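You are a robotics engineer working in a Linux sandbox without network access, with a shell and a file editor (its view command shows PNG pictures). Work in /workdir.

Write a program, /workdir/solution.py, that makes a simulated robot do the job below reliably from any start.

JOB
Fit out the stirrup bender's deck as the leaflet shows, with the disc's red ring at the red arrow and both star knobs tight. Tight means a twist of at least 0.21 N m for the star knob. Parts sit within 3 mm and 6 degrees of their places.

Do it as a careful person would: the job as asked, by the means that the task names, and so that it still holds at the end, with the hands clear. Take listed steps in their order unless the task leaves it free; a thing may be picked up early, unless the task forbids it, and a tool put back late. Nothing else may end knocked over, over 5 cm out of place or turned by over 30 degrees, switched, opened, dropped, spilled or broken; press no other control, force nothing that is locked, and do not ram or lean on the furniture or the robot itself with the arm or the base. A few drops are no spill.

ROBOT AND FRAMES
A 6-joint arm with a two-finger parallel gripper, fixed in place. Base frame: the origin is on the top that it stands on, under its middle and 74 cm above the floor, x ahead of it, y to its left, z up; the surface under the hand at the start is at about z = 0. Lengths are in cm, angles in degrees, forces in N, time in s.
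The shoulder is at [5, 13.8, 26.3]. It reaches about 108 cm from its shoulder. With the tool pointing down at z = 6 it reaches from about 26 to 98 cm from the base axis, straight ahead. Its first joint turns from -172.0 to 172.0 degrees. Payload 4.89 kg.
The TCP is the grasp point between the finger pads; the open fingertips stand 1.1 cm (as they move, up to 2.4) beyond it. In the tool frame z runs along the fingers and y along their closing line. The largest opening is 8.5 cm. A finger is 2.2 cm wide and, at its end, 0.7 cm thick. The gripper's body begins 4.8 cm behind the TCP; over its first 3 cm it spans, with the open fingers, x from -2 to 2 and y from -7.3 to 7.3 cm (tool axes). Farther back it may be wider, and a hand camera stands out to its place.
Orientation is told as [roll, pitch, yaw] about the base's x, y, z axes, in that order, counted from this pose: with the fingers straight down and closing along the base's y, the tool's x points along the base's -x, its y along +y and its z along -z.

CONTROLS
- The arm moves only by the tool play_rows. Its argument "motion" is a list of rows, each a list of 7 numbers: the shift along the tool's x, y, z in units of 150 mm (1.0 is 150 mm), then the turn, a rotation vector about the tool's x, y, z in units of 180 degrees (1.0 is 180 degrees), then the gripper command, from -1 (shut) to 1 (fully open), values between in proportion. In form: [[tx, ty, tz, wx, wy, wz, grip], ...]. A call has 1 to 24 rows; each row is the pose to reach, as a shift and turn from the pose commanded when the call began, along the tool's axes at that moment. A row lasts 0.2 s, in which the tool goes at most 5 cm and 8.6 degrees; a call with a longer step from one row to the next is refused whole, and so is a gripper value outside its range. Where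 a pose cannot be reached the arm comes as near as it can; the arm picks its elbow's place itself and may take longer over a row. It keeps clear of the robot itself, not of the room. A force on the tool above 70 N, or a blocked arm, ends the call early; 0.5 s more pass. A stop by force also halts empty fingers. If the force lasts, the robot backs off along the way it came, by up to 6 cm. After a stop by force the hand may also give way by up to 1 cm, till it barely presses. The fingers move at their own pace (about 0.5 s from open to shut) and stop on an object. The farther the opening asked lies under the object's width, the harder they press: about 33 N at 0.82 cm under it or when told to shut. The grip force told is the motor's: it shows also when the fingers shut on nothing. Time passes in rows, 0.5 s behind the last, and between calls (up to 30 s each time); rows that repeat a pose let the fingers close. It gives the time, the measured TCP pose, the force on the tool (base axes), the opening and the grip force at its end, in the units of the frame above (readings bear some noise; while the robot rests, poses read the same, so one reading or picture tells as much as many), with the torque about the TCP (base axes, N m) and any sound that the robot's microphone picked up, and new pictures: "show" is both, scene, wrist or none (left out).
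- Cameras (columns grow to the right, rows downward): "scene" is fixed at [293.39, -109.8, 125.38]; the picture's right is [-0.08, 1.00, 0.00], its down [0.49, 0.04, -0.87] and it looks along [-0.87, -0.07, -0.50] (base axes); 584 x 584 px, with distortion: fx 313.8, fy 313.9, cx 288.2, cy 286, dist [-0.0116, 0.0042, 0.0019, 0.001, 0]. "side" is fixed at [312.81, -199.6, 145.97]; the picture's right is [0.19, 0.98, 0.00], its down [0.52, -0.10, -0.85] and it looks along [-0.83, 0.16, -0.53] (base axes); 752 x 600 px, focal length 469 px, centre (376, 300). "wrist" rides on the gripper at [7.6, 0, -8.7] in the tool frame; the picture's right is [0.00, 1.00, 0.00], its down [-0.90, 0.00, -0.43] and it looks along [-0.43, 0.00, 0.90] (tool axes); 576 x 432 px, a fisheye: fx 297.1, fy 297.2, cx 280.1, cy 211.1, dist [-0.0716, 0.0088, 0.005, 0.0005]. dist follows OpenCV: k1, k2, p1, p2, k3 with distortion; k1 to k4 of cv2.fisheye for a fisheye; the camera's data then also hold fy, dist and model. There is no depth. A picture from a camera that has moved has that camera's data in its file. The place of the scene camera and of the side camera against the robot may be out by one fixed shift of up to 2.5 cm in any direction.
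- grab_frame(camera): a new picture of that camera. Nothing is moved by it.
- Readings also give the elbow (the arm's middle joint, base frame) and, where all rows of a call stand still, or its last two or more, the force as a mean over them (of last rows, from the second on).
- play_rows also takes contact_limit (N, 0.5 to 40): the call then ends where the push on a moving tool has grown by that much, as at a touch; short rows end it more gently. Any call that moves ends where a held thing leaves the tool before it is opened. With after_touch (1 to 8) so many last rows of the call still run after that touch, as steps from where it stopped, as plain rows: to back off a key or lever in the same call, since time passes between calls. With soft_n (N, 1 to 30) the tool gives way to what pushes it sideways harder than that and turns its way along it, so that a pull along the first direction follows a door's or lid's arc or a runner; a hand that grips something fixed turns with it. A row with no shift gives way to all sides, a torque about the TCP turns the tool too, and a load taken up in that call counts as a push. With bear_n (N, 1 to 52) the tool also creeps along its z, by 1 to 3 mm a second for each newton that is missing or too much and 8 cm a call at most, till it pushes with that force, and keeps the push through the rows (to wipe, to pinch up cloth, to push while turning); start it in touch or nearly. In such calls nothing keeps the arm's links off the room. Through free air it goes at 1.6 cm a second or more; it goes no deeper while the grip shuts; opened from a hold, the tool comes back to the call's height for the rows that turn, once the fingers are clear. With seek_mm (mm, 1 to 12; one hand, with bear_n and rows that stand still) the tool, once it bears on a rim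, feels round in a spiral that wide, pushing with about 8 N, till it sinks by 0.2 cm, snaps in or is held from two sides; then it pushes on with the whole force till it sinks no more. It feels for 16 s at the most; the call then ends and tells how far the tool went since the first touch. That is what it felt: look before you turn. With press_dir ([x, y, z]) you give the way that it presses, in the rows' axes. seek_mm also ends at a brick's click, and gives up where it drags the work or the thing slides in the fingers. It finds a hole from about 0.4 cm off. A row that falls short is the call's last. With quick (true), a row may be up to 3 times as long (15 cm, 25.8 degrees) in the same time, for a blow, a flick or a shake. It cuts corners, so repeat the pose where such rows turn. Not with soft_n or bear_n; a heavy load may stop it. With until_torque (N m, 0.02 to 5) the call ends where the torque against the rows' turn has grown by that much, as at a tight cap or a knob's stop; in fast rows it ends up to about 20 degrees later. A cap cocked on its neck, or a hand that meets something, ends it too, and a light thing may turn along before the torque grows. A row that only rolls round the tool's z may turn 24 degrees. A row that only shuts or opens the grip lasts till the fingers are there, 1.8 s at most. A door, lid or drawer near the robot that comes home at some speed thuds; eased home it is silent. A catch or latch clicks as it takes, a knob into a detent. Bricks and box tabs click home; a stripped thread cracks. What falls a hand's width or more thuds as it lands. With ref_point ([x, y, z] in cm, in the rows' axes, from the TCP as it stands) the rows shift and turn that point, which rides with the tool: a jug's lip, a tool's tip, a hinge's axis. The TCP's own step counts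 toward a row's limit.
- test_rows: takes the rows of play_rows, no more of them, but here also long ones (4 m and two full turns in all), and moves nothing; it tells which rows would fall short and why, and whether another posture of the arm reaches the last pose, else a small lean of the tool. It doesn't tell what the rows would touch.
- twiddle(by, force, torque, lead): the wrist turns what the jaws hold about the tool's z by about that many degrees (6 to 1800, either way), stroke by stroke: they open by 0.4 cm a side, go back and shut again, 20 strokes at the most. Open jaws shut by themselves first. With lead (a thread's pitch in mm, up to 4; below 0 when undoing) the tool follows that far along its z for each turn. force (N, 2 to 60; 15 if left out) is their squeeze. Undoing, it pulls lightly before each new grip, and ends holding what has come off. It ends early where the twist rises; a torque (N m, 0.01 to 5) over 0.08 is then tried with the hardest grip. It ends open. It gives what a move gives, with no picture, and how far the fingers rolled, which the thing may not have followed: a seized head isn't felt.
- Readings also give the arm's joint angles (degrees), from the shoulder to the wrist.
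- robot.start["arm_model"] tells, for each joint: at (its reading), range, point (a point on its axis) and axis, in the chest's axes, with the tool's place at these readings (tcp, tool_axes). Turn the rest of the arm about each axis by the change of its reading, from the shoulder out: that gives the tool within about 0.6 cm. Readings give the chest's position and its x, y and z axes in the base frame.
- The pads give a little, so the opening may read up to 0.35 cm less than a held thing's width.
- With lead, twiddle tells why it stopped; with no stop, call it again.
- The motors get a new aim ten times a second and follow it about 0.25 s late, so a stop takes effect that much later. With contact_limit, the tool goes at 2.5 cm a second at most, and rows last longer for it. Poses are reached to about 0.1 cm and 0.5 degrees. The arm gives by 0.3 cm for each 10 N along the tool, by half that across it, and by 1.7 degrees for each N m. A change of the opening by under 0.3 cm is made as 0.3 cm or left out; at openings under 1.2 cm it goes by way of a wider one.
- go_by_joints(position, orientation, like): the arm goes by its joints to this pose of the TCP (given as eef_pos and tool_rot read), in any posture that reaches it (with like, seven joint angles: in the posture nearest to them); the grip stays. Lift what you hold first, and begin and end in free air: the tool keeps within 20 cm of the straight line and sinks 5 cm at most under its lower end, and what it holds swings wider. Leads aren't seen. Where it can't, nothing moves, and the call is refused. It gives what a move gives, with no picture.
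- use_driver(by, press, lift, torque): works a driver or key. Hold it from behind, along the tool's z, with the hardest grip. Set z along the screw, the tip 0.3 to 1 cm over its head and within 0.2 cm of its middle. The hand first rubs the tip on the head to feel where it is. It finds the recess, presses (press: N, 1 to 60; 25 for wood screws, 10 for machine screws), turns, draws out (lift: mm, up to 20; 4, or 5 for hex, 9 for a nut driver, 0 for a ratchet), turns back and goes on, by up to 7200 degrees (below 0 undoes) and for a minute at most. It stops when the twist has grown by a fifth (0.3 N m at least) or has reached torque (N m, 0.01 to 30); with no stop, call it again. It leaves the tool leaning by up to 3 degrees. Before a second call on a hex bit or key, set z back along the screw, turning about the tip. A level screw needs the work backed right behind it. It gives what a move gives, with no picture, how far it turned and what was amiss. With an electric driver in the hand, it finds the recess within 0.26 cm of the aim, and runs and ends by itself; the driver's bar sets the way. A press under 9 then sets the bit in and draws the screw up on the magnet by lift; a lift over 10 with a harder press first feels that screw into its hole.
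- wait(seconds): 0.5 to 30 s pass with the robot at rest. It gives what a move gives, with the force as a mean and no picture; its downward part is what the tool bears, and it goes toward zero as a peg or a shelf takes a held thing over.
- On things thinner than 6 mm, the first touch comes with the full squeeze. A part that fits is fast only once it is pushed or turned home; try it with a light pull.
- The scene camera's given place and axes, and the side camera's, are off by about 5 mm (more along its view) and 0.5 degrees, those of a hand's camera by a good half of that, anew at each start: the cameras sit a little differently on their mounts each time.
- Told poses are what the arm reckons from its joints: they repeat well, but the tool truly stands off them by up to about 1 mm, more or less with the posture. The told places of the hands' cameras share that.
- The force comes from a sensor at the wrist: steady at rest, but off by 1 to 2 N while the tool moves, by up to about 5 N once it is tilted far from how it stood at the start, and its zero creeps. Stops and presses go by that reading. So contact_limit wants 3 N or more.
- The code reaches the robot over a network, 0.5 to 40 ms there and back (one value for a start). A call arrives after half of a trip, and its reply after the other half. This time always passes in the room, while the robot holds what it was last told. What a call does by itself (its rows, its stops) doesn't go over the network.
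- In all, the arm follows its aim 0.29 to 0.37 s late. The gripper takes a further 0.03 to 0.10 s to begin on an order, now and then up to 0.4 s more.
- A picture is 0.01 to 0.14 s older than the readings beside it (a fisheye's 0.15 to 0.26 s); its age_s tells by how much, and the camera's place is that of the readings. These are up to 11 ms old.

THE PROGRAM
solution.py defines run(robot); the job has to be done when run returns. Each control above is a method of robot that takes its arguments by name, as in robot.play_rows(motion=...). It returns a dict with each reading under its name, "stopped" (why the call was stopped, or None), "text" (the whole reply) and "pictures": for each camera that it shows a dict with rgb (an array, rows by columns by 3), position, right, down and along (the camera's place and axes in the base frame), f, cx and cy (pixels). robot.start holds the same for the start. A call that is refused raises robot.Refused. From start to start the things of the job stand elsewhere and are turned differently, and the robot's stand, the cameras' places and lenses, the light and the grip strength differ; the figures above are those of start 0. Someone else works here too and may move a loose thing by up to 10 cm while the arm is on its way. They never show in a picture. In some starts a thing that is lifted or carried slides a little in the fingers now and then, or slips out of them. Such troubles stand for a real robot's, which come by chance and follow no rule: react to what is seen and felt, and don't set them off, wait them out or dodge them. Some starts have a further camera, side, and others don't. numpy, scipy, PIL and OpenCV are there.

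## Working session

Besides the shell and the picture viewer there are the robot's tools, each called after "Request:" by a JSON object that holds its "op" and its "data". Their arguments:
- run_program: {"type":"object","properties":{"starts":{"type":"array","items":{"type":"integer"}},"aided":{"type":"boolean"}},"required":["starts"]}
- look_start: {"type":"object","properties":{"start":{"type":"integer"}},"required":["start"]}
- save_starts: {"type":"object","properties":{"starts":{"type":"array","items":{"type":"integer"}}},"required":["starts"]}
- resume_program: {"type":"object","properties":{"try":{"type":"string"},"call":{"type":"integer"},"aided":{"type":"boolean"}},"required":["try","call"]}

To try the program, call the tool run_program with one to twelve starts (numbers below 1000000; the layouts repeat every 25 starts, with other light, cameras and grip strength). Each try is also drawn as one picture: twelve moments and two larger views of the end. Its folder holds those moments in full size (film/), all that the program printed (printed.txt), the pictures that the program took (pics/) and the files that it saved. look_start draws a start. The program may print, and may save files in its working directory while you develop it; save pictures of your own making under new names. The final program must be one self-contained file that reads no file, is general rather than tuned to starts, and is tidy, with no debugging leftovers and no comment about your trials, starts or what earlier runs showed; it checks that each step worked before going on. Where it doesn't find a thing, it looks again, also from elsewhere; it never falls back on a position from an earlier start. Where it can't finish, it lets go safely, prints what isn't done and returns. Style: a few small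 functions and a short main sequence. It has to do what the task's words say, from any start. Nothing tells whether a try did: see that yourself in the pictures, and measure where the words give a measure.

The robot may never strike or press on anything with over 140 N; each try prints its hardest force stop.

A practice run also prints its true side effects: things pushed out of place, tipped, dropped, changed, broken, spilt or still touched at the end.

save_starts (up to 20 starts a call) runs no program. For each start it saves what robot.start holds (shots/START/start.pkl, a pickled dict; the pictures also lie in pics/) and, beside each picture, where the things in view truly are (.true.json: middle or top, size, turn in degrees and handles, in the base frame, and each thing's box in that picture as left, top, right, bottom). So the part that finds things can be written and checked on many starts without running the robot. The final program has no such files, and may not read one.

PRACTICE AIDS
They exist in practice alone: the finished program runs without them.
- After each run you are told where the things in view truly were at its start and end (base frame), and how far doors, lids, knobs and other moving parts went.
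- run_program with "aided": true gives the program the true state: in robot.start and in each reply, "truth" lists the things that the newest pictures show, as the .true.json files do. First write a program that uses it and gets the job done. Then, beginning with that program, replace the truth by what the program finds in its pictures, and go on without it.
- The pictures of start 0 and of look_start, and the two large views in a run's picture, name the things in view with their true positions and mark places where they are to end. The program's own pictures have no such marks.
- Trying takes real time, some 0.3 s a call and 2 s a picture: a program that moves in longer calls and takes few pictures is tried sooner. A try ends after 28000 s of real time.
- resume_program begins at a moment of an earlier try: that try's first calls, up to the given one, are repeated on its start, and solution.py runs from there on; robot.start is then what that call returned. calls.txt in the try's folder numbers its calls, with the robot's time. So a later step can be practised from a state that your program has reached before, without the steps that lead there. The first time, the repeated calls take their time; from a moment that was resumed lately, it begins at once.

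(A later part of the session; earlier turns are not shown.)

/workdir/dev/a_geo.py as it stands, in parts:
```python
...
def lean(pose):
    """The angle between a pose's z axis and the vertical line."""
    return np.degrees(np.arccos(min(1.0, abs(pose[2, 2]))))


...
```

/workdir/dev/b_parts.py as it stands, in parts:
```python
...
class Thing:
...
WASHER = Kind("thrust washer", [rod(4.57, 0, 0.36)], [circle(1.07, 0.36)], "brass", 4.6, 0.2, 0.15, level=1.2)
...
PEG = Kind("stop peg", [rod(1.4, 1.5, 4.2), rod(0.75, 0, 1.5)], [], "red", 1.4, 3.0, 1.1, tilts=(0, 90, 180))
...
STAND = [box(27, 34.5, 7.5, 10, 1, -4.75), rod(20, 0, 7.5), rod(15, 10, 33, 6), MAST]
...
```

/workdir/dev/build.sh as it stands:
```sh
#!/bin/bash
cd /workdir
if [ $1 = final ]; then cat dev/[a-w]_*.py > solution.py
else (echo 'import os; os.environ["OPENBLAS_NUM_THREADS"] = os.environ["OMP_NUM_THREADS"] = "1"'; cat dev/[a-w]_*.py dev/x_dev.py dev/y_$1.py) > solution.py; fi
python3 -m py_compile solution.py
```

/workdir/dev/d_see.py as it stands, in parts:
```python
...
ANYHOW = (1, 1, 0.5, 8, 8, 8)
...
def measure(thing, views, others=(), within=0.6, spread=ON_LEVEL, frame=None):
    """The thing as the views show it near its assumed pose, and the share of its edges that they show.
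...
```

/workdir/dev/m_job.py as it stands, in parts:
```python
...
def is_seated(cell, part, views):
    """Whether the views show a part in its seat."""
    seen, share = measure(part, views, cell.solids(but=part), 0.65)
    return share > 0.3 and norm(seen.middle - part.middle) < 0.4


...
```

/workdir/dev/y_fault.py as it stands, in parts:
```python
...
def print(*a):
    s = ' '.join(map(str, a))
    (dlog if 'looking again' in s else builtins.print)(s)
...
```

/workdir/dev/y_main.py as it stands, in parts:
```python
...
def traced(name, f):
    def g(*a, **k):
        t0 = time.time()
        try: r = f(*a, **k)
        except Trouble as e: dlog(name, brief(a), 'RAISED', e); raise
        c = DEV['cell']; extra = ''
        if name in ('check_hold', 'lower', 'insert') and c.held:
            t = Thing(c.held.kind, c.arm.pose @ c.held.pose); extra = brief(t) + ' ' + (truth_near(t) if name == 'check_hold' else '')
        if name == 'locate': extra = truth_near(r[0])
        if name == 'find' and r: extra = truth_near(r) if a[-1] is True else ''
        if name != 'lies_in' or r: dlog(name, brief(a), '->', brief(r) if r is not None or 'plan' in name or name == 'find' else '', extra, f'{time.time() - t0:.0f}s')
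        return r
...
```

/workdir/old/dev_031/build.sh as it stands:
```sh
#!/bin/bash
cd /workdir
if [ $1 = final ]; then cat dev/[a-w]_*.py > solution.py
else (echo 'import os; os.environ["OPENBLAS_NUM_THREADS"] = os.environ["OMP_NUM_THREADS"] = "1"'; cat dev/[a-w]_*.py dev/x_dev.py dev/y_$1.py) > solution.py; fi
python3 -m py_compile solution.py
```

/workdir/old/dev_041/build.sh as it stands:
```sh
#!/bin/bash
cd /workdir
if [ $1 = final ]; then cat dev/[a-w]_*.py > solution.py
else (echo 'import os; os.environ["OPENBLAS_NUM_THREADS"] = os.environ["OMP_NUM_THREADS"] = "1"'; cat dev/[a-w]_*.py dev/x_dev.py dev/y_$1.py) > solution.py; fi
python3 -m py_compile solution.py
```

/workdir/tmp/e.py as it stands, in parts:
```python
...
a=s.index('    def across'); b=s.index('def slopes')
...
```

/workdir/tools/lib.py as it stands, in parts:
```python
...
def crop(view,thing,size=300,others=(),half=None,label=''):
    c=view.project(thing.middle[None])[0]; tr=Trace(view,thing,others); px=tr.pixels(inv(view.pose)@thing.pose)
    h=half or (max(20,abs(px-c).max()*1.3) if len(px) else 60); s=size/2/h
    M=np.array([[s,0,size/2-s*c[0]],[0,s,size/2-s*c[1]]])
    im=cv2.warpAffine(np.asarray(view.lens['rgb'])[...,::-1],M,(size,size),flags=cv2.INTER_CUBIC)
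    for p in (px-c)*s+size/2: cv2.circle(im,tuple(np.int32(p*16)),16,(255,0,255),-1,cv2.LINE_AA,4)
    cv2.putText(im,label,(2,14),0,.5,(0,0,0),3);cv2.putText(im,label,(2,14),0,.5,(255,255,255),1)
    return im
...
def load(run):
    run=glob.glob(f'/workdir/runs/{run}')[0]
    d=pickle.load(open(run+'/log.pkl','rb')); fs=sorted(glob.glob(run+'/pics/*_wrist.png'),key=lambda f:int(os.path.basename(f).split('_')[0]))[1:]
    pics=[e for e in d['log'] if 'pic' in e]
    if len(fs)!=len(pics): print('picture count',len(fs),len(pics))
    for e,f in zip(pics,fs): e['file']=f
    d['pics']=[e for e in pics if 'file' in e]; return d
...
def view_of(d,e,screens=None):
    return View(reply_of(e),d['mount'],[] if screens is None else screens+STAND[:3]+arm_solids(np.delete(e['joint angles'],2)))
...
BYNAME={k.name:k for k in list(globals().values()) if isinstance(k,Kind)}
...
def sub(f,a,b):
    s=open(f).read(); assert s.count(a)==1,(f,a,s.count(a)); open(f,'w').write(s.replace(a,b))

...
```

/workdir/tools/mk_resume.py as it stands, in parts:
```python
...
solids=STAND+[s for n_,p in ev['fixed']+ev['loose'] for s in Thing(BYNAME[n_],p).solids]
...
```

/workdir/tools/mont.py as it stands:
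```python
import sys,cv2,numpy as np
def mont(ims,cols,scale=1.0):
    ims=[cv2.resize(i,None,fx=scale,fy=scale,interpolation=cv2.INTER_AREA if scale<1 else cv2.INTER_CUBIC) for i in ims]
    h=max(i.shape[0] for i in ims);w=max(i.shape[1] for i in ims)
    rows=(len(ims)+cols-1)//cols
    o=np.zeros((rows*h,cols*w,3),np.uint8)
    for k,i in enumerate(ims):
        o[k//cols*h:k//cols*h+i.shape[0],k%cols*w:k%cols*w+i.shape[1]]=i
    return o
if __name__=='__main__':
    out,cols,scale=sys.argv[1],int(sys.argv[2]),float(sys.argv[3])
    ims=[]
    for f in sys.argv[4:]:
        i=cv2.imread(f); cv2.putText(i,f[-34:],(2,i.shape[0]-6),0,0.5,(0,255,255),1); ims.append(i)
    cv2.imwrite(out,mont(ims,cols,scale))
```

```bash
cd /workdir && cat dev/e_find.py dev/h_cell.py
```

```text
# ---------------------------------------------------------------- searching

MESH = 0.25
LEVELS = (0, 0.5, 1.5, DECK_TOP, 4.5)  # of the bench and of the tops of the things on it


class Signs:
    """Where the views show a colour that none of the known solids accounts for."""

    def __init__(self, views, colour, others=()):
        self.views, self.layers = views, []
        similar = [solid for solid in others if solid.colour == colour or {solid.colour, colour} == {"steel", "black"}]
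        backdrops = [solid for solid in similar if max(solid.half) > 4 and 2.9 < solid.top < 5]
        for view in views:
            mask, explained = view.mask(colour), cv2.dilate(view.shade(similar), np.ones((5, 5)))
            for solid in backdrops:  # on deck, disc or bar of like colour a thing shows by its other shade
                face = np.uint8(view.shade([solid]) > view.shade([other for other in others if other.top > solid.top]))
                face = cv2.erode(face, np.ones((3, 3))) * view.open
                if face.any():
                    mask, explained = mask * (1 - view.plain(face)), explained * (1 - face)
            percent = view.open * np.where(mask, 100 - 100 * explained, 100 - 70 * view.shade(others))
            self.layers.append(np.dstack([mask * percent, percent]))

    def on(self, grid):
        """For each point of a grid, the share of the views that show the colour there; steep views count most."""
        coarse = cv2.resize(grid, None, fx=0.25, fy=0.25, interpolation=cv2.INTER_AREA)
        yes, votes = np.zeros(grid.shape[:2]), 50
        for view, layers in zip(self.views, self.layers):
            way = coarse - view.pose[:3, 3]
            pixels, steepness = (cv2.resize(np.float32(values), grid.shape[1::-1])
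                                 for values in (view.project(coarse), (abs(way[..., 2]) / norm(way, axis=2)) ** 3))
            shown, weight = cv2.split(sample(layers, pixels))
            yes, votes = yes + shown * steepness, votes + weight * steepness
        return np.float32(yes / votes)


def nearest(views, point, count=4):
    """The views that show a point from closest by."""
    seeing = [view for view in views if sample(view.open, view.project(point[None]))[0] > 0.99]
    return sorted(seeing, key=lambda view: norm((view.pose[:3, 3] - point) * (1, 1, 0.6)))[:count]


class Area:
    """A stretch of the bench and the views that show it."""

    def __init__(self, views, frame, half_x, half_y):
        self.views, self.frame, self.grid = views, frame, plan_grid(frame, half_x, half_y, 0, MESH)
        self.bare = np.uint8(Signs(views, "bench").on(self.grid) > 0.5)
        self.bench = np.zeros_like(self.bare)
        cv2.fillConvexPoly(self.bench, cv2.convexHull(cv2.findNonZero(cv2.erode(self.bare, np.ones((13, 13))))), 1)

    def bare_spots(self):
        """Points with bare bench all round them."""
        wide = cv2.erode(cv2.medianBlur(self.bare, 9), np.ones((41, 41)), borderValue=0)
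        return list(self.grid[::8, ::8][wide[::8, ::8] > 0])

    def likely_places(self, kind, signs, tilt, level, others, count, fallen=False):
        """Where a thing's cross-section, in any of its turns, best matches the map of its colour."""
        turns = range(0, 180, 6) if tilt or kind.repeat == 180 else [0]
        shapes = [Thing(kind, self.frame @ turn(z=angle) @ turn(y=tilt)).resting(level) for angle in turns]
        height = min(shapes[0].middle[2], level + 2.4)
        grid = self.grid + (0, 0, height)
        free = np.minimum(clearance(grid, others), clearance(self.grid + (0, 0, level + 0.35), others)) > 0.15
        tops = [solid for solid in others if abs(solid.top - level) < 0.6]
        borne = clearance(self.grid + (0, 0, level), tops) < 1.5 if fallen and level else True
        rises = (-1.1, 0, 1.1, 2.1) if kind is PIN and not tilt else (0,)
        section = np.mean([signs.on(grid + (0, 0, rise)) for rise in rises], 0) * free
        reach = np.ceil(norm((shapes[0].points - shapes[0].middle)[:, :2], axis=1).max() + 1)
        best, which = np.zeros_like(section), np.zeros(section.shape, int)
        for k, shape in enumerate(shapes):
            patch = plan_grid(shift(*shape.middle[:2]) @ turn(z=heading(self.frame)), reach, reach, height, MESH)
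            gap = clearance(patch, shape.solids)
            inside, outside = gap < 0, (gap > 0.3) & (gap < 0.9)
            if kind is KNOB and tilt == 180:
                inside &= norm(patch - shape.middle, axis=2) > 1  # its boss is of brass
            match = cv2.filter2D(section, -1, np.float32(inside / inside.sum() - outside / outside.sum()))
            which[match > best], best = k, np.maximum(best, match * self.bench * free * borne)
        for _ in range(count):
            peak = np.unravel_index(best.argmax(), best.shape)
            if best[peak] > 0.15:
                shape = shapes[which[peak]]
                guess = Thing(kind, shift(*(grid[peak] - shape.middle)[:2]) @ shape.pose)
                yield guess, best[peak]
                best[clearance(grid, guess.solids) < 0.6] = 0

    def find(self, kind, others, fallen=False):
        """The thing of a kind that the views show best, or None. A fallen one may lie anyhow and on anything."""
        tilts, levels = (kind.tilts, {kind.level, *LEVELS}) if fallen else (kind.tilts[:1], [kind.level])
        signs, found = Signs(self.views, kind.colour, others), []
        for tilt, level in product(tilts, levels):
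            count = 7 if level == DECK_TOP or kind is PIN and not level else 3
            for guess, match in self.likely_places(kind, signs, tilt, level, others, count, fallen):
                views = nearest(self.views, guess.middle)
                for way in ways_round(guess, views):
                    rough, _ = best_of(measure(way, views, others, within) for within in (0.3, 1.0))
                    found.append((*measure(rough, views, others, 0.3), match))
        found.sort(key=merit, reverse=True)
        for thing, share, match in found[:3] if fallen else []:
            leaning, better = measure_leaning(thing, nearest(self.views, thing.middle, 5), others)
            if better > share + 0.1:
                found.append((leaning, better - 0.1, match))
        found = [(thing, share, match) for thing, share, match in found
                 if share > np.clip(0.19 / match, 0.28, 0.5) and has_room(thing, others)]
        return max(found, key=merit)[0] if found else None


def has_room(thing, others):
    return clearance(thing.middle, others) > min(thing.kind.solids[0].half) / 2 and thing.points[:, 2].min() > -0.3


def merit(finding):
    _, share, match = finding
    return share * np.sqrt(match)


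def ways_round(thing, views):
    """The poses of a thing that are easily taken for each other."""
    if thing.kind is BAR:
        return [Thing(BAR, thing.pose @ shift(y=along)) for along in (0, -2.2, 2.2)]
    if thing.kind is DISC and thing.pose[2, 2] > 0:
        face = plan_grid(np.eye(4), 4.5, 4.5, 1.15, MESH)
        red = Signs(views, "red").on(apply(thing.pose, face)) * (norm(face, axis=2) < 4.5)
        x, y, _ = np.tensordot(red, face)
        return [Thing(DISC, thing.pose @ turn(z=np.degrees(np.arctan2(y, x)) + 90))]
    if thing.kind in (SLEEVE, PIN_ROLLER) and lean(thing.pose) > 45:
        return [thing.turned(turn(z=angle)) for angle in range(-60, 91, 30)]
    lopsided = thing.kind in (DISC, KNOB, PEG, PIN) and lean(thing.pose) > 5
    return [thing.turned(turn(z=angle)) for angle in (0, 180)[:1 + lopsided]]


def measure_leaning(thing, views, others):
    """The best fit of a thing that may lean on something."""
    size, foot = norm(thing.points - thing.middle, axis=1).max(), thing.points[:, 2].min()
    starts = [thing.turned(turn(z=way) @ turn(x=tilt * min(1, 4.5 / size)) @ turn(z=-way)).resting(foot)
              for way, tilt in zip(range(0, 360, 12), (12, 24, 36) * 10)] + [thing]
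    for within in (min(1.2, size / 3), 0.6, 0):
        fits = sorted((measure(start, views, others, within, ANYHOW) for start in starts), key=lambda fit: -fit[1])
        starts = [fitted for fitted, _ in fits[:3]]
    return fits[0]


# ---------------------------------------------------------------- the work cell

HEADROOM = 5.6  # over every loose part


class Cell:
    """The arm together with what is known of the bench."""

    def __init__(self, robot):
        self.arm, self.mount = Arm(robot), np.eye(4)
        self.deck = None
        self.last_known = None  # the part that was handled last, as it was then
        self.held, self.width = None, 0.0  # the held part, in the tool frame, and its width between the fingers
        self.fixed, self.loose, self.screens, self.spots = [], [], STAND[:3], []
        self.snags, self.raked = [], []  # places that the fingertips failed to reach, and ways they have raked

    def solids(self, but=None):
        return STAND + [solid for thing in self.fixed + self.loose if thing is not but for solid in thing.solids]

    def missing(self):
        kinds = [thing.kind for thing in self.fixed + self.loose]
        return [kind for kind, count in STOCK.items() for _ in range(count - kinds.count(kind))]

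    def holding(self):
        return self.held is not None and abs(self.arm.gap - self.width) < 0.45

    def load(self):
        """Points on the hand and on what it holds, in the tool frame."""
        return np.vstack(hand_blocks(self.arm.gap) + ([self.held.points] if self.held else []))

    def route(self, goal, detours=60):
        """A path through free air to a tool pose, or None."""
        points, solids = self.load(), self.solids() + [box(400, 400, -50, HEADROOM - 1)]
        first, last = max(room_with(self.arm.joints, points, solids), -2), room_at(goal, points, solids)
        for postures in joint_paths(self.arm.joints, joints_for(goal), detours) if last > 0 else []:
            gain = 0.1 * np.arange(len(postures)) - 0.3
            needs = np.minimum(np.minimum(first + gain, last + gain[::-1]), 1.5)
            if all(room_with(joints, points, solids) >= need for joints, need in zip(postures, needs)):
                path = [links_at(joints)[2] for joints in postures]
                if self.arm.can_follow(path):
                    return path
        return None

    def travel(self, goal):
        path = self.route(goal)
        if path is None:
            raise Trouble("there is no free way")
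        self.arm.follow(path)

    def view_of(self, reply):
        return View(reply, self.mount, self.screens + arm_solids(joints_of(reply)))

    def look(self):
        return self.view_of(self.arm.snapshot())

    def look_down_on(self, point, distance):
        """A view of a point from as nearly straight above as the arm can get; None if it cannot get near."""
        points, solids, start = self.load(), self.solids(), self.arm.joints
        for slant, way in [(0, 0), *product((15, 30, 45, 55), range(0, 360, 45))]:
            over = shift(*point) @ turn(z=bearing(point) + way) @ turn(y=slant) @ shift(z=distance * (1 + slant / 200))
            if clearance(np.linspace(point, over[:3, 3], 30)[4:], self.screens).min() < 1:
                continue
            tools = [over @ turn(z=yaw) @ DOWN @ shift(*-CAMERA[:3, 3]) for yaw in range(0, 360, 20)]
            tools = [tool for tool in tools if room_at(tool, points, solids) > 1.5]
            for tool in sorted(tools, key=lambda tool: abs(joints_for(tool)[5] - start[5] / 2))[:3]:
                path = self.route(tool, 15)
                if path:
                    self.arm.follow(path)
                    return self.look()
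        return None

    def look_over(self, points, distance):
        self.arm.open_to(WIDE)
        return [view for view in (self.look_down_on(point, distance) for point in points) if view]

    def look_round(self, point):
        return self.look_over(apply(shift(*point[:2]), [(0, 0, 0), (9, 0, 0), (0, 9, 0), (-9, 0, 0), (0, -9, 0)]), 26)

    def round_deck(self, places):
        return [apply(self.deck.pose, (x, y, 0)) for x, y in places]


def find_deck(cell):
    """Rises over everything on the bench and looks round until the deck is seen."""
    arm = cell.arm
    deck = spot_deck(cell.look())
    arm.go(shift(z=max(0.0, 34 - arm.pose[2, 3])) @ arm.pose)
    for height, way in product((34, 50), (10, -35, -70, 45, -105, 80)):
        if deck:
            break
        path = cell.route(shift(SHOULDER[0]) @ turn(z=way) @ shift(43, 0, height) @ DOWN, 0)
        if path:
            arm.follow(path)
            deck = spot_deck(cell.look())
    if not deck:
        raise Trouble("the deck is not in sight")
    return deck


def measure_deck(cell, deck):
    """Looks at the deck from all sides, which fixes its pose and the camera's mount."""
    cell.fixed = [Thing(kind, deck.pose) for kind in (DECK, FITTINGS, BOUNDS)]
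    stations = [(0, 0, 34, 0), (0, 5, 30, 90), (0, 0, 13, 170), (-7, 0, 14, 90), (7, 0, 14, 90),
                (7, 0, 11, 0), (0, 0, 13, -80), (0, 0, 13, -140)]
    views = []
    for x, y, z, yaw in stations:
        path = cell.route(deck.pose @ shift(x, y, z) @ turn(z=yaw) @ DOWN, 0)
        if path:
            cell.arm.follow(path)
            views.append(cell.look())
    if len(views) < 4:
        raise Trouble("the deck is out of reach")
    cell.deck, share, cell.mount = best_of(calibrate(deck.turned(turn(z=way)), views) for way in (0, 180))
    if share < 0.6:
        raise Trouble("the deck could not be measured")
    cell.fixed = [Thing(thing.kind, cell.deck.pose) for thing in cell.fixed]
    return views


def spot_leaflet(area, others):
    """The leaflet, told by its white lower margin, by where the paper ends and by its outline; or None."""
    signs, fits, across = Signs(area.views, "paper", others), [], abs(np.arange(-24, 24, MESH))
    ends = np.sign(21 - across) * (across > 18) / (6 / MESH)
    for (margin, _), way in product(area.likely_places(LEAFLET_MARGIN, signs, 0, 0, others, 2), (0, 180)):
        foot = margin.pose @ turn(z=way) @ shift(y=-0.8)
        paper = signs.on(plan_grid(foot @ turn(x=90 - LEAFLET_SLANT) @ shift(y=6), 48, 6, 0, MESH)).mean(0)
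        match = np.correlate(paper, ends, "valid")
        guess = Thing(LEAFLET, foot @ shift(match.argmax() * MESH - 24))
        fits.append((*measure(measure(guess, area.views, within=1.2)[0], area.views), max(0.0, match.max())))
    return max(fits, key=merit)[0] if fits and max(map(merit, fits)) > 0.2 else None


def find_leaflet(cell, views):
    """Finds the leaflet, the one tall thing to keep clear of, from above its height."""
    for places in ([(-14, 16), (14, 16)], [(30, 20), (0, 22), (-30, 20), (0, -15)]):
        views = [cell.view_of(view.reply) for view in views] + cell.look_over(cell.round_deck(places), 41)
        leaflet = spot_leaflet(Area(views, cell.deck.pose, 50, 42), cell.solids())
        if leaflet:
            cell.fixed += [leaflet, Thing(LEAFLET_PROP, leaflet.pose)]
            cell.screens += leaflet.solids
            return [cell.view_of(view.reply) for view in views]
    raise Trouble("the leaflet is not in sight")


ROUNDS = ([(20, 14), (38, 12), (38, -12), (20, -15), (0, -17), (-20, -12), (-40, -6), (-42, 16), (-22, 14), (0, 15)],
          [(14, 0), (30, 24), (46, 0), (30, -20), (10, -22), (-12, -22), (-30, 2), (-52, 4), (-34, 26), (-14, 6)])
UNDER_STAND = np.array([(-8, 9, 0), (0, 11, 0), (8, 8, 0), (11, 0, 0), (10, -6, 0), (9, -13, 0), (0, -16, 0)], float)


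def recheck(cell, views):
    """Measures anew the loose things that the views look down on, and forgets those that are gone."""
    for thing in list(cell.loose):
        close = nearest(views, thing.middle)
        if any(norm((view.pose[:3, 3] - thing.middle)[:2]) < 16 for view in close):
            seen, share = measure(thing, close, cell.solids(but=thing))
            thing.pose = seen.pose
            if share < 0.33:
                cell.loose.remove(thing)


def take_stock(cell, area, fallen):
    if fallen:
        recheck(cell, area.views)
    for kind in cell.missing():
        thing = area.find(kind, cell.solids(), fallen and bool(kind.width))
        if thing:
            cell.loose.append(thing)


def survey(cell, views=(), fallen=False):
    """Looks over the whole bench for the things that are not accounted for, and notes its bare spots."""
    for points in [*map(cell.round_deck, ROUNDS), UNDER_STAND]:
        views = [*views, *cell.look_over(points, 32)]
        area = Area(views, cell.deck.pose @ shift(y=5), 62, 40)
        take_stock(cell, area, fallen)
        cell.spots = area.bare_spots()
        if not cell.missing():
            return


def search_near(cell, part):
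    """Looks round the place where a part was for what has moved or dropped there, then over the whole bench."""
    views = cell.look_round(part.middle)
    if views:
        take_stock(cell, Area(views, shift(*part.middle[:2]), 24, 24), fallen=True)
    if part.kind in cell.missing() and clearance(part.points, cell.solids()).min() < 0.5:
        leaning, share = measure_leaning(part, views, cell.solids())
        if share > 0.45:
            cell.loose.append(leaning)
    if part.kind in cell.missing():
        survey(cell, views, fallen=True)
```

```bash
cd /workdir && cat > tools/t_seat.py <<'E'
exec(open('/workdir/tools/lib.py').read())
run='runs/043_start313'
d=pickle.load(open(run+'/log.pkl','rb'))
fs=sorted(glob.glob(run+'/pics/*_wrist.png'),key=lambda f:int(os.path.basename(f).split('_')[0]))
pics=[e for e in d['log'] if 'pic' in e]; print(len(fs),len(pics),[e['n'] for e in pics])
for e,f in zip(pics,fs[len(fs)-len(pics):]): e['file']=f
ev=d['events'][0]
fixed=[Thing(BYNAME[n],p) for n,p in ev['fixed']]
ims=[]
for grp in (pics[:3],pics[-3:],pics[3:8]):
    views=[view_of(d,e,[]) for e in grp]
    for part in fixed:
        if part.kind.width and part.kind is not WASHER:
            others=STAND+[s for t in fixed if t is not part for s in t.solids]
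            seen,share=measure(part,views,others,0.65)
            s2,sh2=measure(part,views,others,0)
            s3,sh3=measure(seen,views,others,0,ANYHOW)
            print(part.kind.name,round(share,2),round(norm(seen.middle-part.middle),2),'|',round(sh2,2),round(norm(s2.middle-part.middle),2),'|',round(sh3,2),round(norm(s3.middle-part.middle),2),round(lean(inv(part.pose)@s3.pose),1))
            if part.kind is PEG: ims+=[crop(v,seen,others=others) for v in views[:3]]
    print()
cv2.imwrite('/tmp/a.png',mont(ims,3,1))
E
python3 tools/t_seat.py
```

```text
16 16 [5, 8, 11, 14, 17, 20, 23, 26, 29, 34, 41, 44, 52, 56, 59, 62]
bending disc 0.8 0.03 | 0.8 0.03 | 0.81 0.03 0.1
pin bar 0.78 0.04 | 0.78 0.04 | 0.78 0.07 0.4
pin bar 0.83 0.04 | 0.83 0.04 | 0.85 0.1 0.3
star knob 0.74 0.04 | 0.75 0.04 | 0.75 0.05 0.9
star knob 0.75 0.02 | 0.75 0.02 | 0.76 0.06 0.4
feed roller 0.83 0.06 | 0.83 0.06 | 0.84 0.07 0.6
feed roller 0.69 0.02 | 0.69 0.02 | 0.71 0.08 1.3
stop peg 0.33 0.25 | 0.33 0.28 | 0.43 0.44 5.2

bending disc 0.68 0.03 | 0.68 0.03 | 0.68 0.03 0.2
pin bar 0.8 0.02 | 0.8 0.02 | 0.8 0.07 0.7
pin bar 0.83 0.03 | 0.83 0.03 | 0.85 0.1 0.2
star knob 0.74 0.01 | 0.74 0.01 | 0.74 0.05 0.7
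star knob 0.77 0.01 | 0.77 0.01 | 0.77 0.06 0.5
feed roller 0.82 0.04 | 0.82 0.04 | 0.82 0.08 0.6
feed roller 0.67 0.04 | 0.67 0.04 | 0.7 0.11 1.3
stop peg 0.31 0.29 | 0.33 0.3 | 0.33 0.24 4.7

bending disc 0.8 0.04 | 0.8 0.04 | 0.81 0.04 0.3
pin bar 0.79 0.02 | 0.79 0.02 | 0.79 0.06 0.9
pin bar 0.86 0.03 | 0.86 0.03 | 0.87 0.06 1.0
star knob 0.74 0.02 | 0.73 0.02 | 0.73 0.04 0.1
star knob 0.7 0.03 | 0.7 0.03 | 0.71 0.04 0.3
feed roller 0.79 0.07 | 0.79 0.06 | 0.81 0.1 1.5
feed roller 0.61 0.02 | 0.61 0.02 | 0.61 0.05 0.4
stop peg 0.29 0.3 | 0.23 0.25 | 0.37 0.32 4.9
```

View /tmp/a.png

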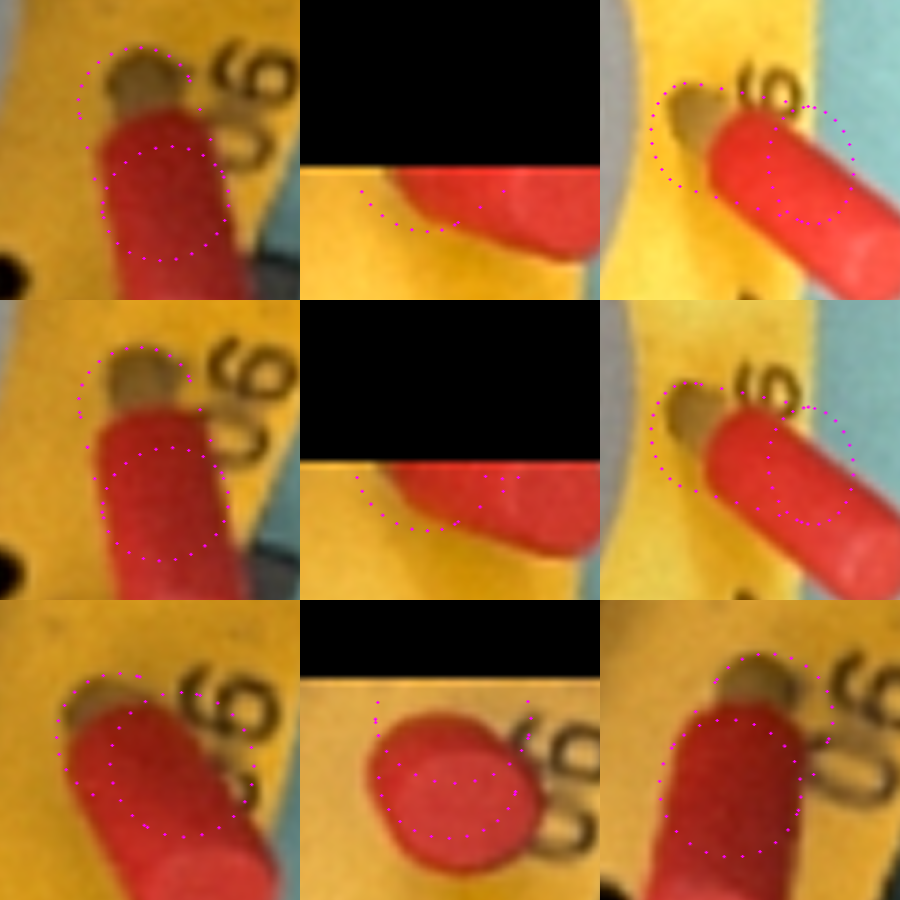

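```bash
cd /workdir && ls runs/032_start302 runs/031_start300 | head -20; python3 - <<'E'
exec(open('/workdir/tools/lib.py').read())
sub('dev/m_job.py','''    return share > 0.3 and norm(seen.middle - part.middle) < 0.4
''','''    return norm(seen.middle - part.middle) < min(0.4, 2 * (share - 0.28))
''')
sub('dev/m_job.py','''    """Whether the views show a part in its seat."""''','''    """Whether the views show a part in its seat: the fewer of its edges they show, the closer it has to be."""''')
sub('dev/y_main.py',"""        if name == 'locate': extra""","""        if name == 'is_seated':
            s_, sh_ = measure(a[1], a[2], c.solids(but=a[1]), 0.65); extra = f'share {sh_:.2f} off {norm(s_.middle - a[1].middle):.2f} views {len(a[2])}'
        if name == 'locate': extra""")
E
python3 tools/mk_resume.py 041_start313 630 9
```

```text
runs/031_start300:
calls.txt
film.png
printed.txt
solution.py

runs/032_start302:
calls.txt
dev.txt
film.png
log.pkl
printed.txt
solution.py
```

Request:
{"op": "resume_program", "data": {"try": "041_start313", "call": 630, "aided": true}}

```text
start 313: the program ran to its end; ended at 1502 s after 143 calls; force stops 0; side effects: none; picture: runs/044_start313/film.png
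truly, at the start (base frame, cm): thrust washer middle [52.3, 12.4, 1.4], turned -73.0 degrees; bending disc middle [33.2, -0.6, 2.5], turned 51.0 degrees; centre sleeve middle [61.7, 3.2, 1.3], turned 124.0 degrees; angle stop peg middle [73.9, -8.2, 2.2], turned -28.0 degrees; small pin bar middle [31.4, 16.6, 0.8], turned -37.0 degrees; collar pin middle [48.9, -26.7, 2.4], turned -74.0 degrees; pin roller middle [58.9, -53.7, 1.3], turned 178.0 degrees; feed roller middle [75.3, -21.9, 1.8], turned 44.0 degrees; small pin bar middle [12.3, 23.2, 0.8], turned 74.0 degrees; collar pin middle [65.1, -0.7, 2.4], turned -161.0 degrees; pin roller middle [81.1, -31.6, 1.3], turned 39.0 degrees; feed roller middle [78.8, -18.4, 1.8], turned 44.0 degrees; star knob middle [91.5, -20.8, 1.1], turned -27.0 degrees; star knob middle [78.9, -46.6, 1.1], turned 54.0 degrees; pin holder middle [71.8, -28.6, 0.8], turned -45.0 degrees; roller rest middle [77.0, -20.2, 1.0], turned -46.0 degrees
truly, at the end (base frame, cm): bending disc middle [50.6, -11.7, 5.9], turned -45.0 degrees; centre sleeve middle [50.5, -11.7, 6.1], turned -97.0 degrees; angle stop peg middle [55.1, -7.2, 3.7], turned 91.0 degrees; small pin bar middle [55.9, -17.1, 3.8], turned -45.0 degrees; collar pin middle [48.9, -26.7, 2.4], turned -74.0 degrees; pin roller middle [58.9, -53.7, 1.3], turned 178.0 degrees; feed roller middle [60.3, -21.3, 3.6], turned 135.0 degrees; small pin bar middle [45.2, -6.3, 3.8], turned -45.0 degrees; collar pin middle [65.1, -0.7, 2.4], turned -161.0 degrees; pin roller middle [81.1, -31.6, 1.3], turned 39.0 degrees; feed roller middle [40.8, -2.0, 3.6], turned 135.0 degrees; star knob middle [60.3, -12.7, 5.7], turned -41.0 degrees; star knob middle [49.6, -1.9, 5.7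], turned 64.0 degrees; pin holder middle [71.8, -28.6, 0.8], turned -45.0 degrees; roller rest middle [77.0, -20.2, 1.0], turned -46.0 degrees; washer rest middle [52.7, 12.1, 0.6], turned -72.0 degrees
[]
153s 143 calls
VERDICT ok 0.15
```

```bash
cd /workdir && cut -c1-170 runs/044_start313/dev.txt | sed -n 7,40p; python3 tools/mk_resume.py 041_start320 420 8
```

```text
[11] is_seated feed roller@[13.7 0. 3.58]t90 -> True share 0.68 off 0.02 views 3 0s
[11] is_seated stop peg@[-0. 6.4 4.35]t0 -> False share 0.26 off 0.30 views 3 0s
[26] is_seated stop peg@[-0. 6.4 4.35]t0 -> False share 0.28 off 0.48 views 5 0s
[41] find centre sleeve True -> centre sleeve@[-4.1 5.45 4.27]t0 true-est [ 0.02 -0.02 0.03] tilt 180 14s
[41] find stop peg True -> stop peg@[0.83 6.79 5.27]t20 true-est [ 0.03 -0.08 0.13] tilt 21 12s
[41] search_near centre sleeve@[-0.25 1.48 13.28]t0 -> 34s
[44] locate centre sleeve@[-4.1 5.45 4.27]t0 -> centre sleeve@[-4.11 5.39 4.27]t0 true-est [0.07 0.01 0.03] tilt 180 9s
[44] plan_move centre sleeve@[-4.11 5.39 4.27]t0 -> grasp(l0 w3.0 c0) 1s
[44] plan_aside centre sleeve@[-4.11 5.39 4.27]t0 -> grasp(l0 w3.0 c0) 1s
[56] check_hold -> centre sleeve@[-4.12 5.4 12.3 ]t0 true-est [ 0.07 -0. 0. ] tilt 180 1s
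[56] pick_up centre sleeve@[-4.11 5.39 4.27]t0 grasp(l0 w3.0 c0) -> 10s
[59] check_hold -> centre sleeve@[ 12.05 -25.93 8.27]t0 true-est [-0.06 -0. 0.03] tilt 180 1s
[62] lower -> centre sleeve@[ 12.03 -25.96 1.27]t0 7s
[81] find centre sleeve True -> centre sleeve@[ 12.02 -25.97 1.26]t0 true-est [0. 0. 0.04] tilt 180 8s
[81] search_near centre sleeve@[ 12. -26. 1.27]t0 -> 16s
[84] locate stop peg@[0.83 6.79 5.27]t20 -> stop peg@[0.8 6.8 5.27]t20 true-est [ 0.04 -0.11 0.13] tilt 21 5s
[84] plan_move stop peg@[0.8 6.8 5.27]t20 -> grasp(l20 w1.4 c0) 2s
[96] check_hold -> stop peg@[ 3.04 7.74 13.3 ]t20 true-est [ 0.08 -0.1 0.11] tilt 21 1s
[96] pick_up stop peg@[0.8 6.8 5.27]t20 grasp(l20 w1.4 c0) -> 10s
[99] check_hold -> stop peg@[0.03 6.35 9.87]t0 true-est [ 0.06 -0.05 0.08] tilt 1 1s
[102] lower 1.50 -> stop peg@[0.03 6.4 4.29]t0 6s
[102] insert 1.50 -> stop peg@[0.03 6.4 4.29]t0 6s
[106] is_seated stop peg@[-0. 6.4 4.35]t0 -> True share 0.77 off 0.06 views 1 0s
[110] locate centre sleeve@[ 12.02 -25.97 1.26]t0 -> centre sleeve@[ 12.01 -25.97 1.26]t0 true-est [ 0.01 -0. 0.04] tilt 180 3s
[110] plan_move centre sleeve@[ 12.01 -25.97 1.26]t0 -> grasp(l0 w3.0 c0) 1s
[122] check_hold -> centre sleeve@[ 12.05 -25.97 9.27]t0 true-est [-0.02 -0.08 0.03] tilt 180 1s
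[122] pick_up centre sleeve@[ 12.01 -25.97 1.26]t0 grasp(l0 w3.0 c0) -> 10s
[125] check_hold -> centre sleeve@[-0.05 -0.01 12.65]t0 true-est [0.01 0. 0.05] tilt 180 1s
[129] lower 3.60 -> centre sleeve@[-0.02 0.01 6.06]t0 12s
[129] insert 3.60 -> centre sleeve@[-0.02 0.01 6.06]t0 12s
[133] is_seated centre sleeve@[ 0. -0. 6.08]t0 -> True share 0.66 off 0.04 views 1 0s
[143] is_seated bending disc@[ 0. -0. 3.97]t0 -> True share 0.80 off 0.02 views 3 0s
[143] is_seated pin bar@[-7.6 -0. 3.8]t0 -> True share 0.79 off 0.03 views 3 0s
[143] is_seated pin bar@[7.6 0. 3.8]t0 -> True share 0.83 off 0.04 views 3 0s
```

Request:
{"op": "resume_program", "data": {"try": "041_start320", "call": 420, "aided": true}}

```text
start 320: the program ran to its end; ended at 1198 s after 175 calls; force stops 0; side effects: none; picture: runs/045_start320/film.png
truly, at the start (base frame, cm): bending disc middle [8.6, 18.3, 2.5], turned 58.0 degrees; centre sleeve middle [47.2, 39.6, 1.3], turned -148.0 degrees; angle stop peg middle [67.9, 21.7, 2.2], turned -17.0 degrees; small pin bar middle [12.3, 45.3, 0.8], turned -65.0 degrees; collar pin middle [34.8, 9.8, 2.4], turned 84.0 degrees; pin roller middle [42.6, 10.4, 1.3], turned 46.0 degrees; feed roller middle [60.2, 40.9, 1.8], turned 107.0 degrees; small pin bar middle [-15.2, 42.4, 0.8], turned 114.0 degrees; collar pin middle [50.9, 25.9, 2.4], turned 37.0 degrees; pin roller middle [49.2, 46.1, 1.3], turned 25.0 degrees; feed roller middle [58.7, 45.6, 1.8], turned 107.0 degrees; star knob middle [51.5, 19.1, 1.1], turned 128.0 degrees; star knob middle [77.5, 21.0, 1.1], turned -52.0 degrees
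truly, at the end (base frame, cm): bending disc middle [34.0, 27.5, 5.9], turned 0.0 degrees; centre sleeve middle [47.2, 39.6, 1.3], turned -148.0 degrees; angle stop peg middle [34.0, 33.9, 3.7], turned -56.0 degrees; small pin bar middle [41.6, 27.5, 3.8], turned 180.0 degrees; collar pin middle [34.8, 9.8, 2.4], turned 84.0 degrees; pin roller middle [42.6, 10.4, 1.3], turned 46.0 degrees; feed roller middle [47.7, 27.4, 3.6], turned -180.0 degrees; small pin bar middle [26.4, 27.5, 3.8], turned -180.0 degrees; collar pin middle [56.1, 10.5, 2.4], turned 18.0 degrees; pin roller middle [49.2, 46.1, 1.3], turned 25.0 degrees; feed roller middle [20.3, 27.4, 3.6], turned 180.0 degrees; star knob middle [26.4, 33.7, 5.7], turned 164.0 degrees; star knob middle [41.6, 33.7, 5.7], turned -45.0 degrees; pin holder middle [61.0, 30.5, 0.8], turned 0.0 degrees; roller rest middle [59.5, 43.2, 1.0], turned 17.0 degrees; washer rest middle [10.6, 34.1, 0.6], turned 3.0 degrees
[]
185s 175 calls
VERDICT ok 0.18
```

```bash
cd /workdir && cp -r dev old/dev_045 && dev/build.sh main; df -h . | tail -1
```

```text
/dev/vda        252G  2.7G   79G   4% /
```

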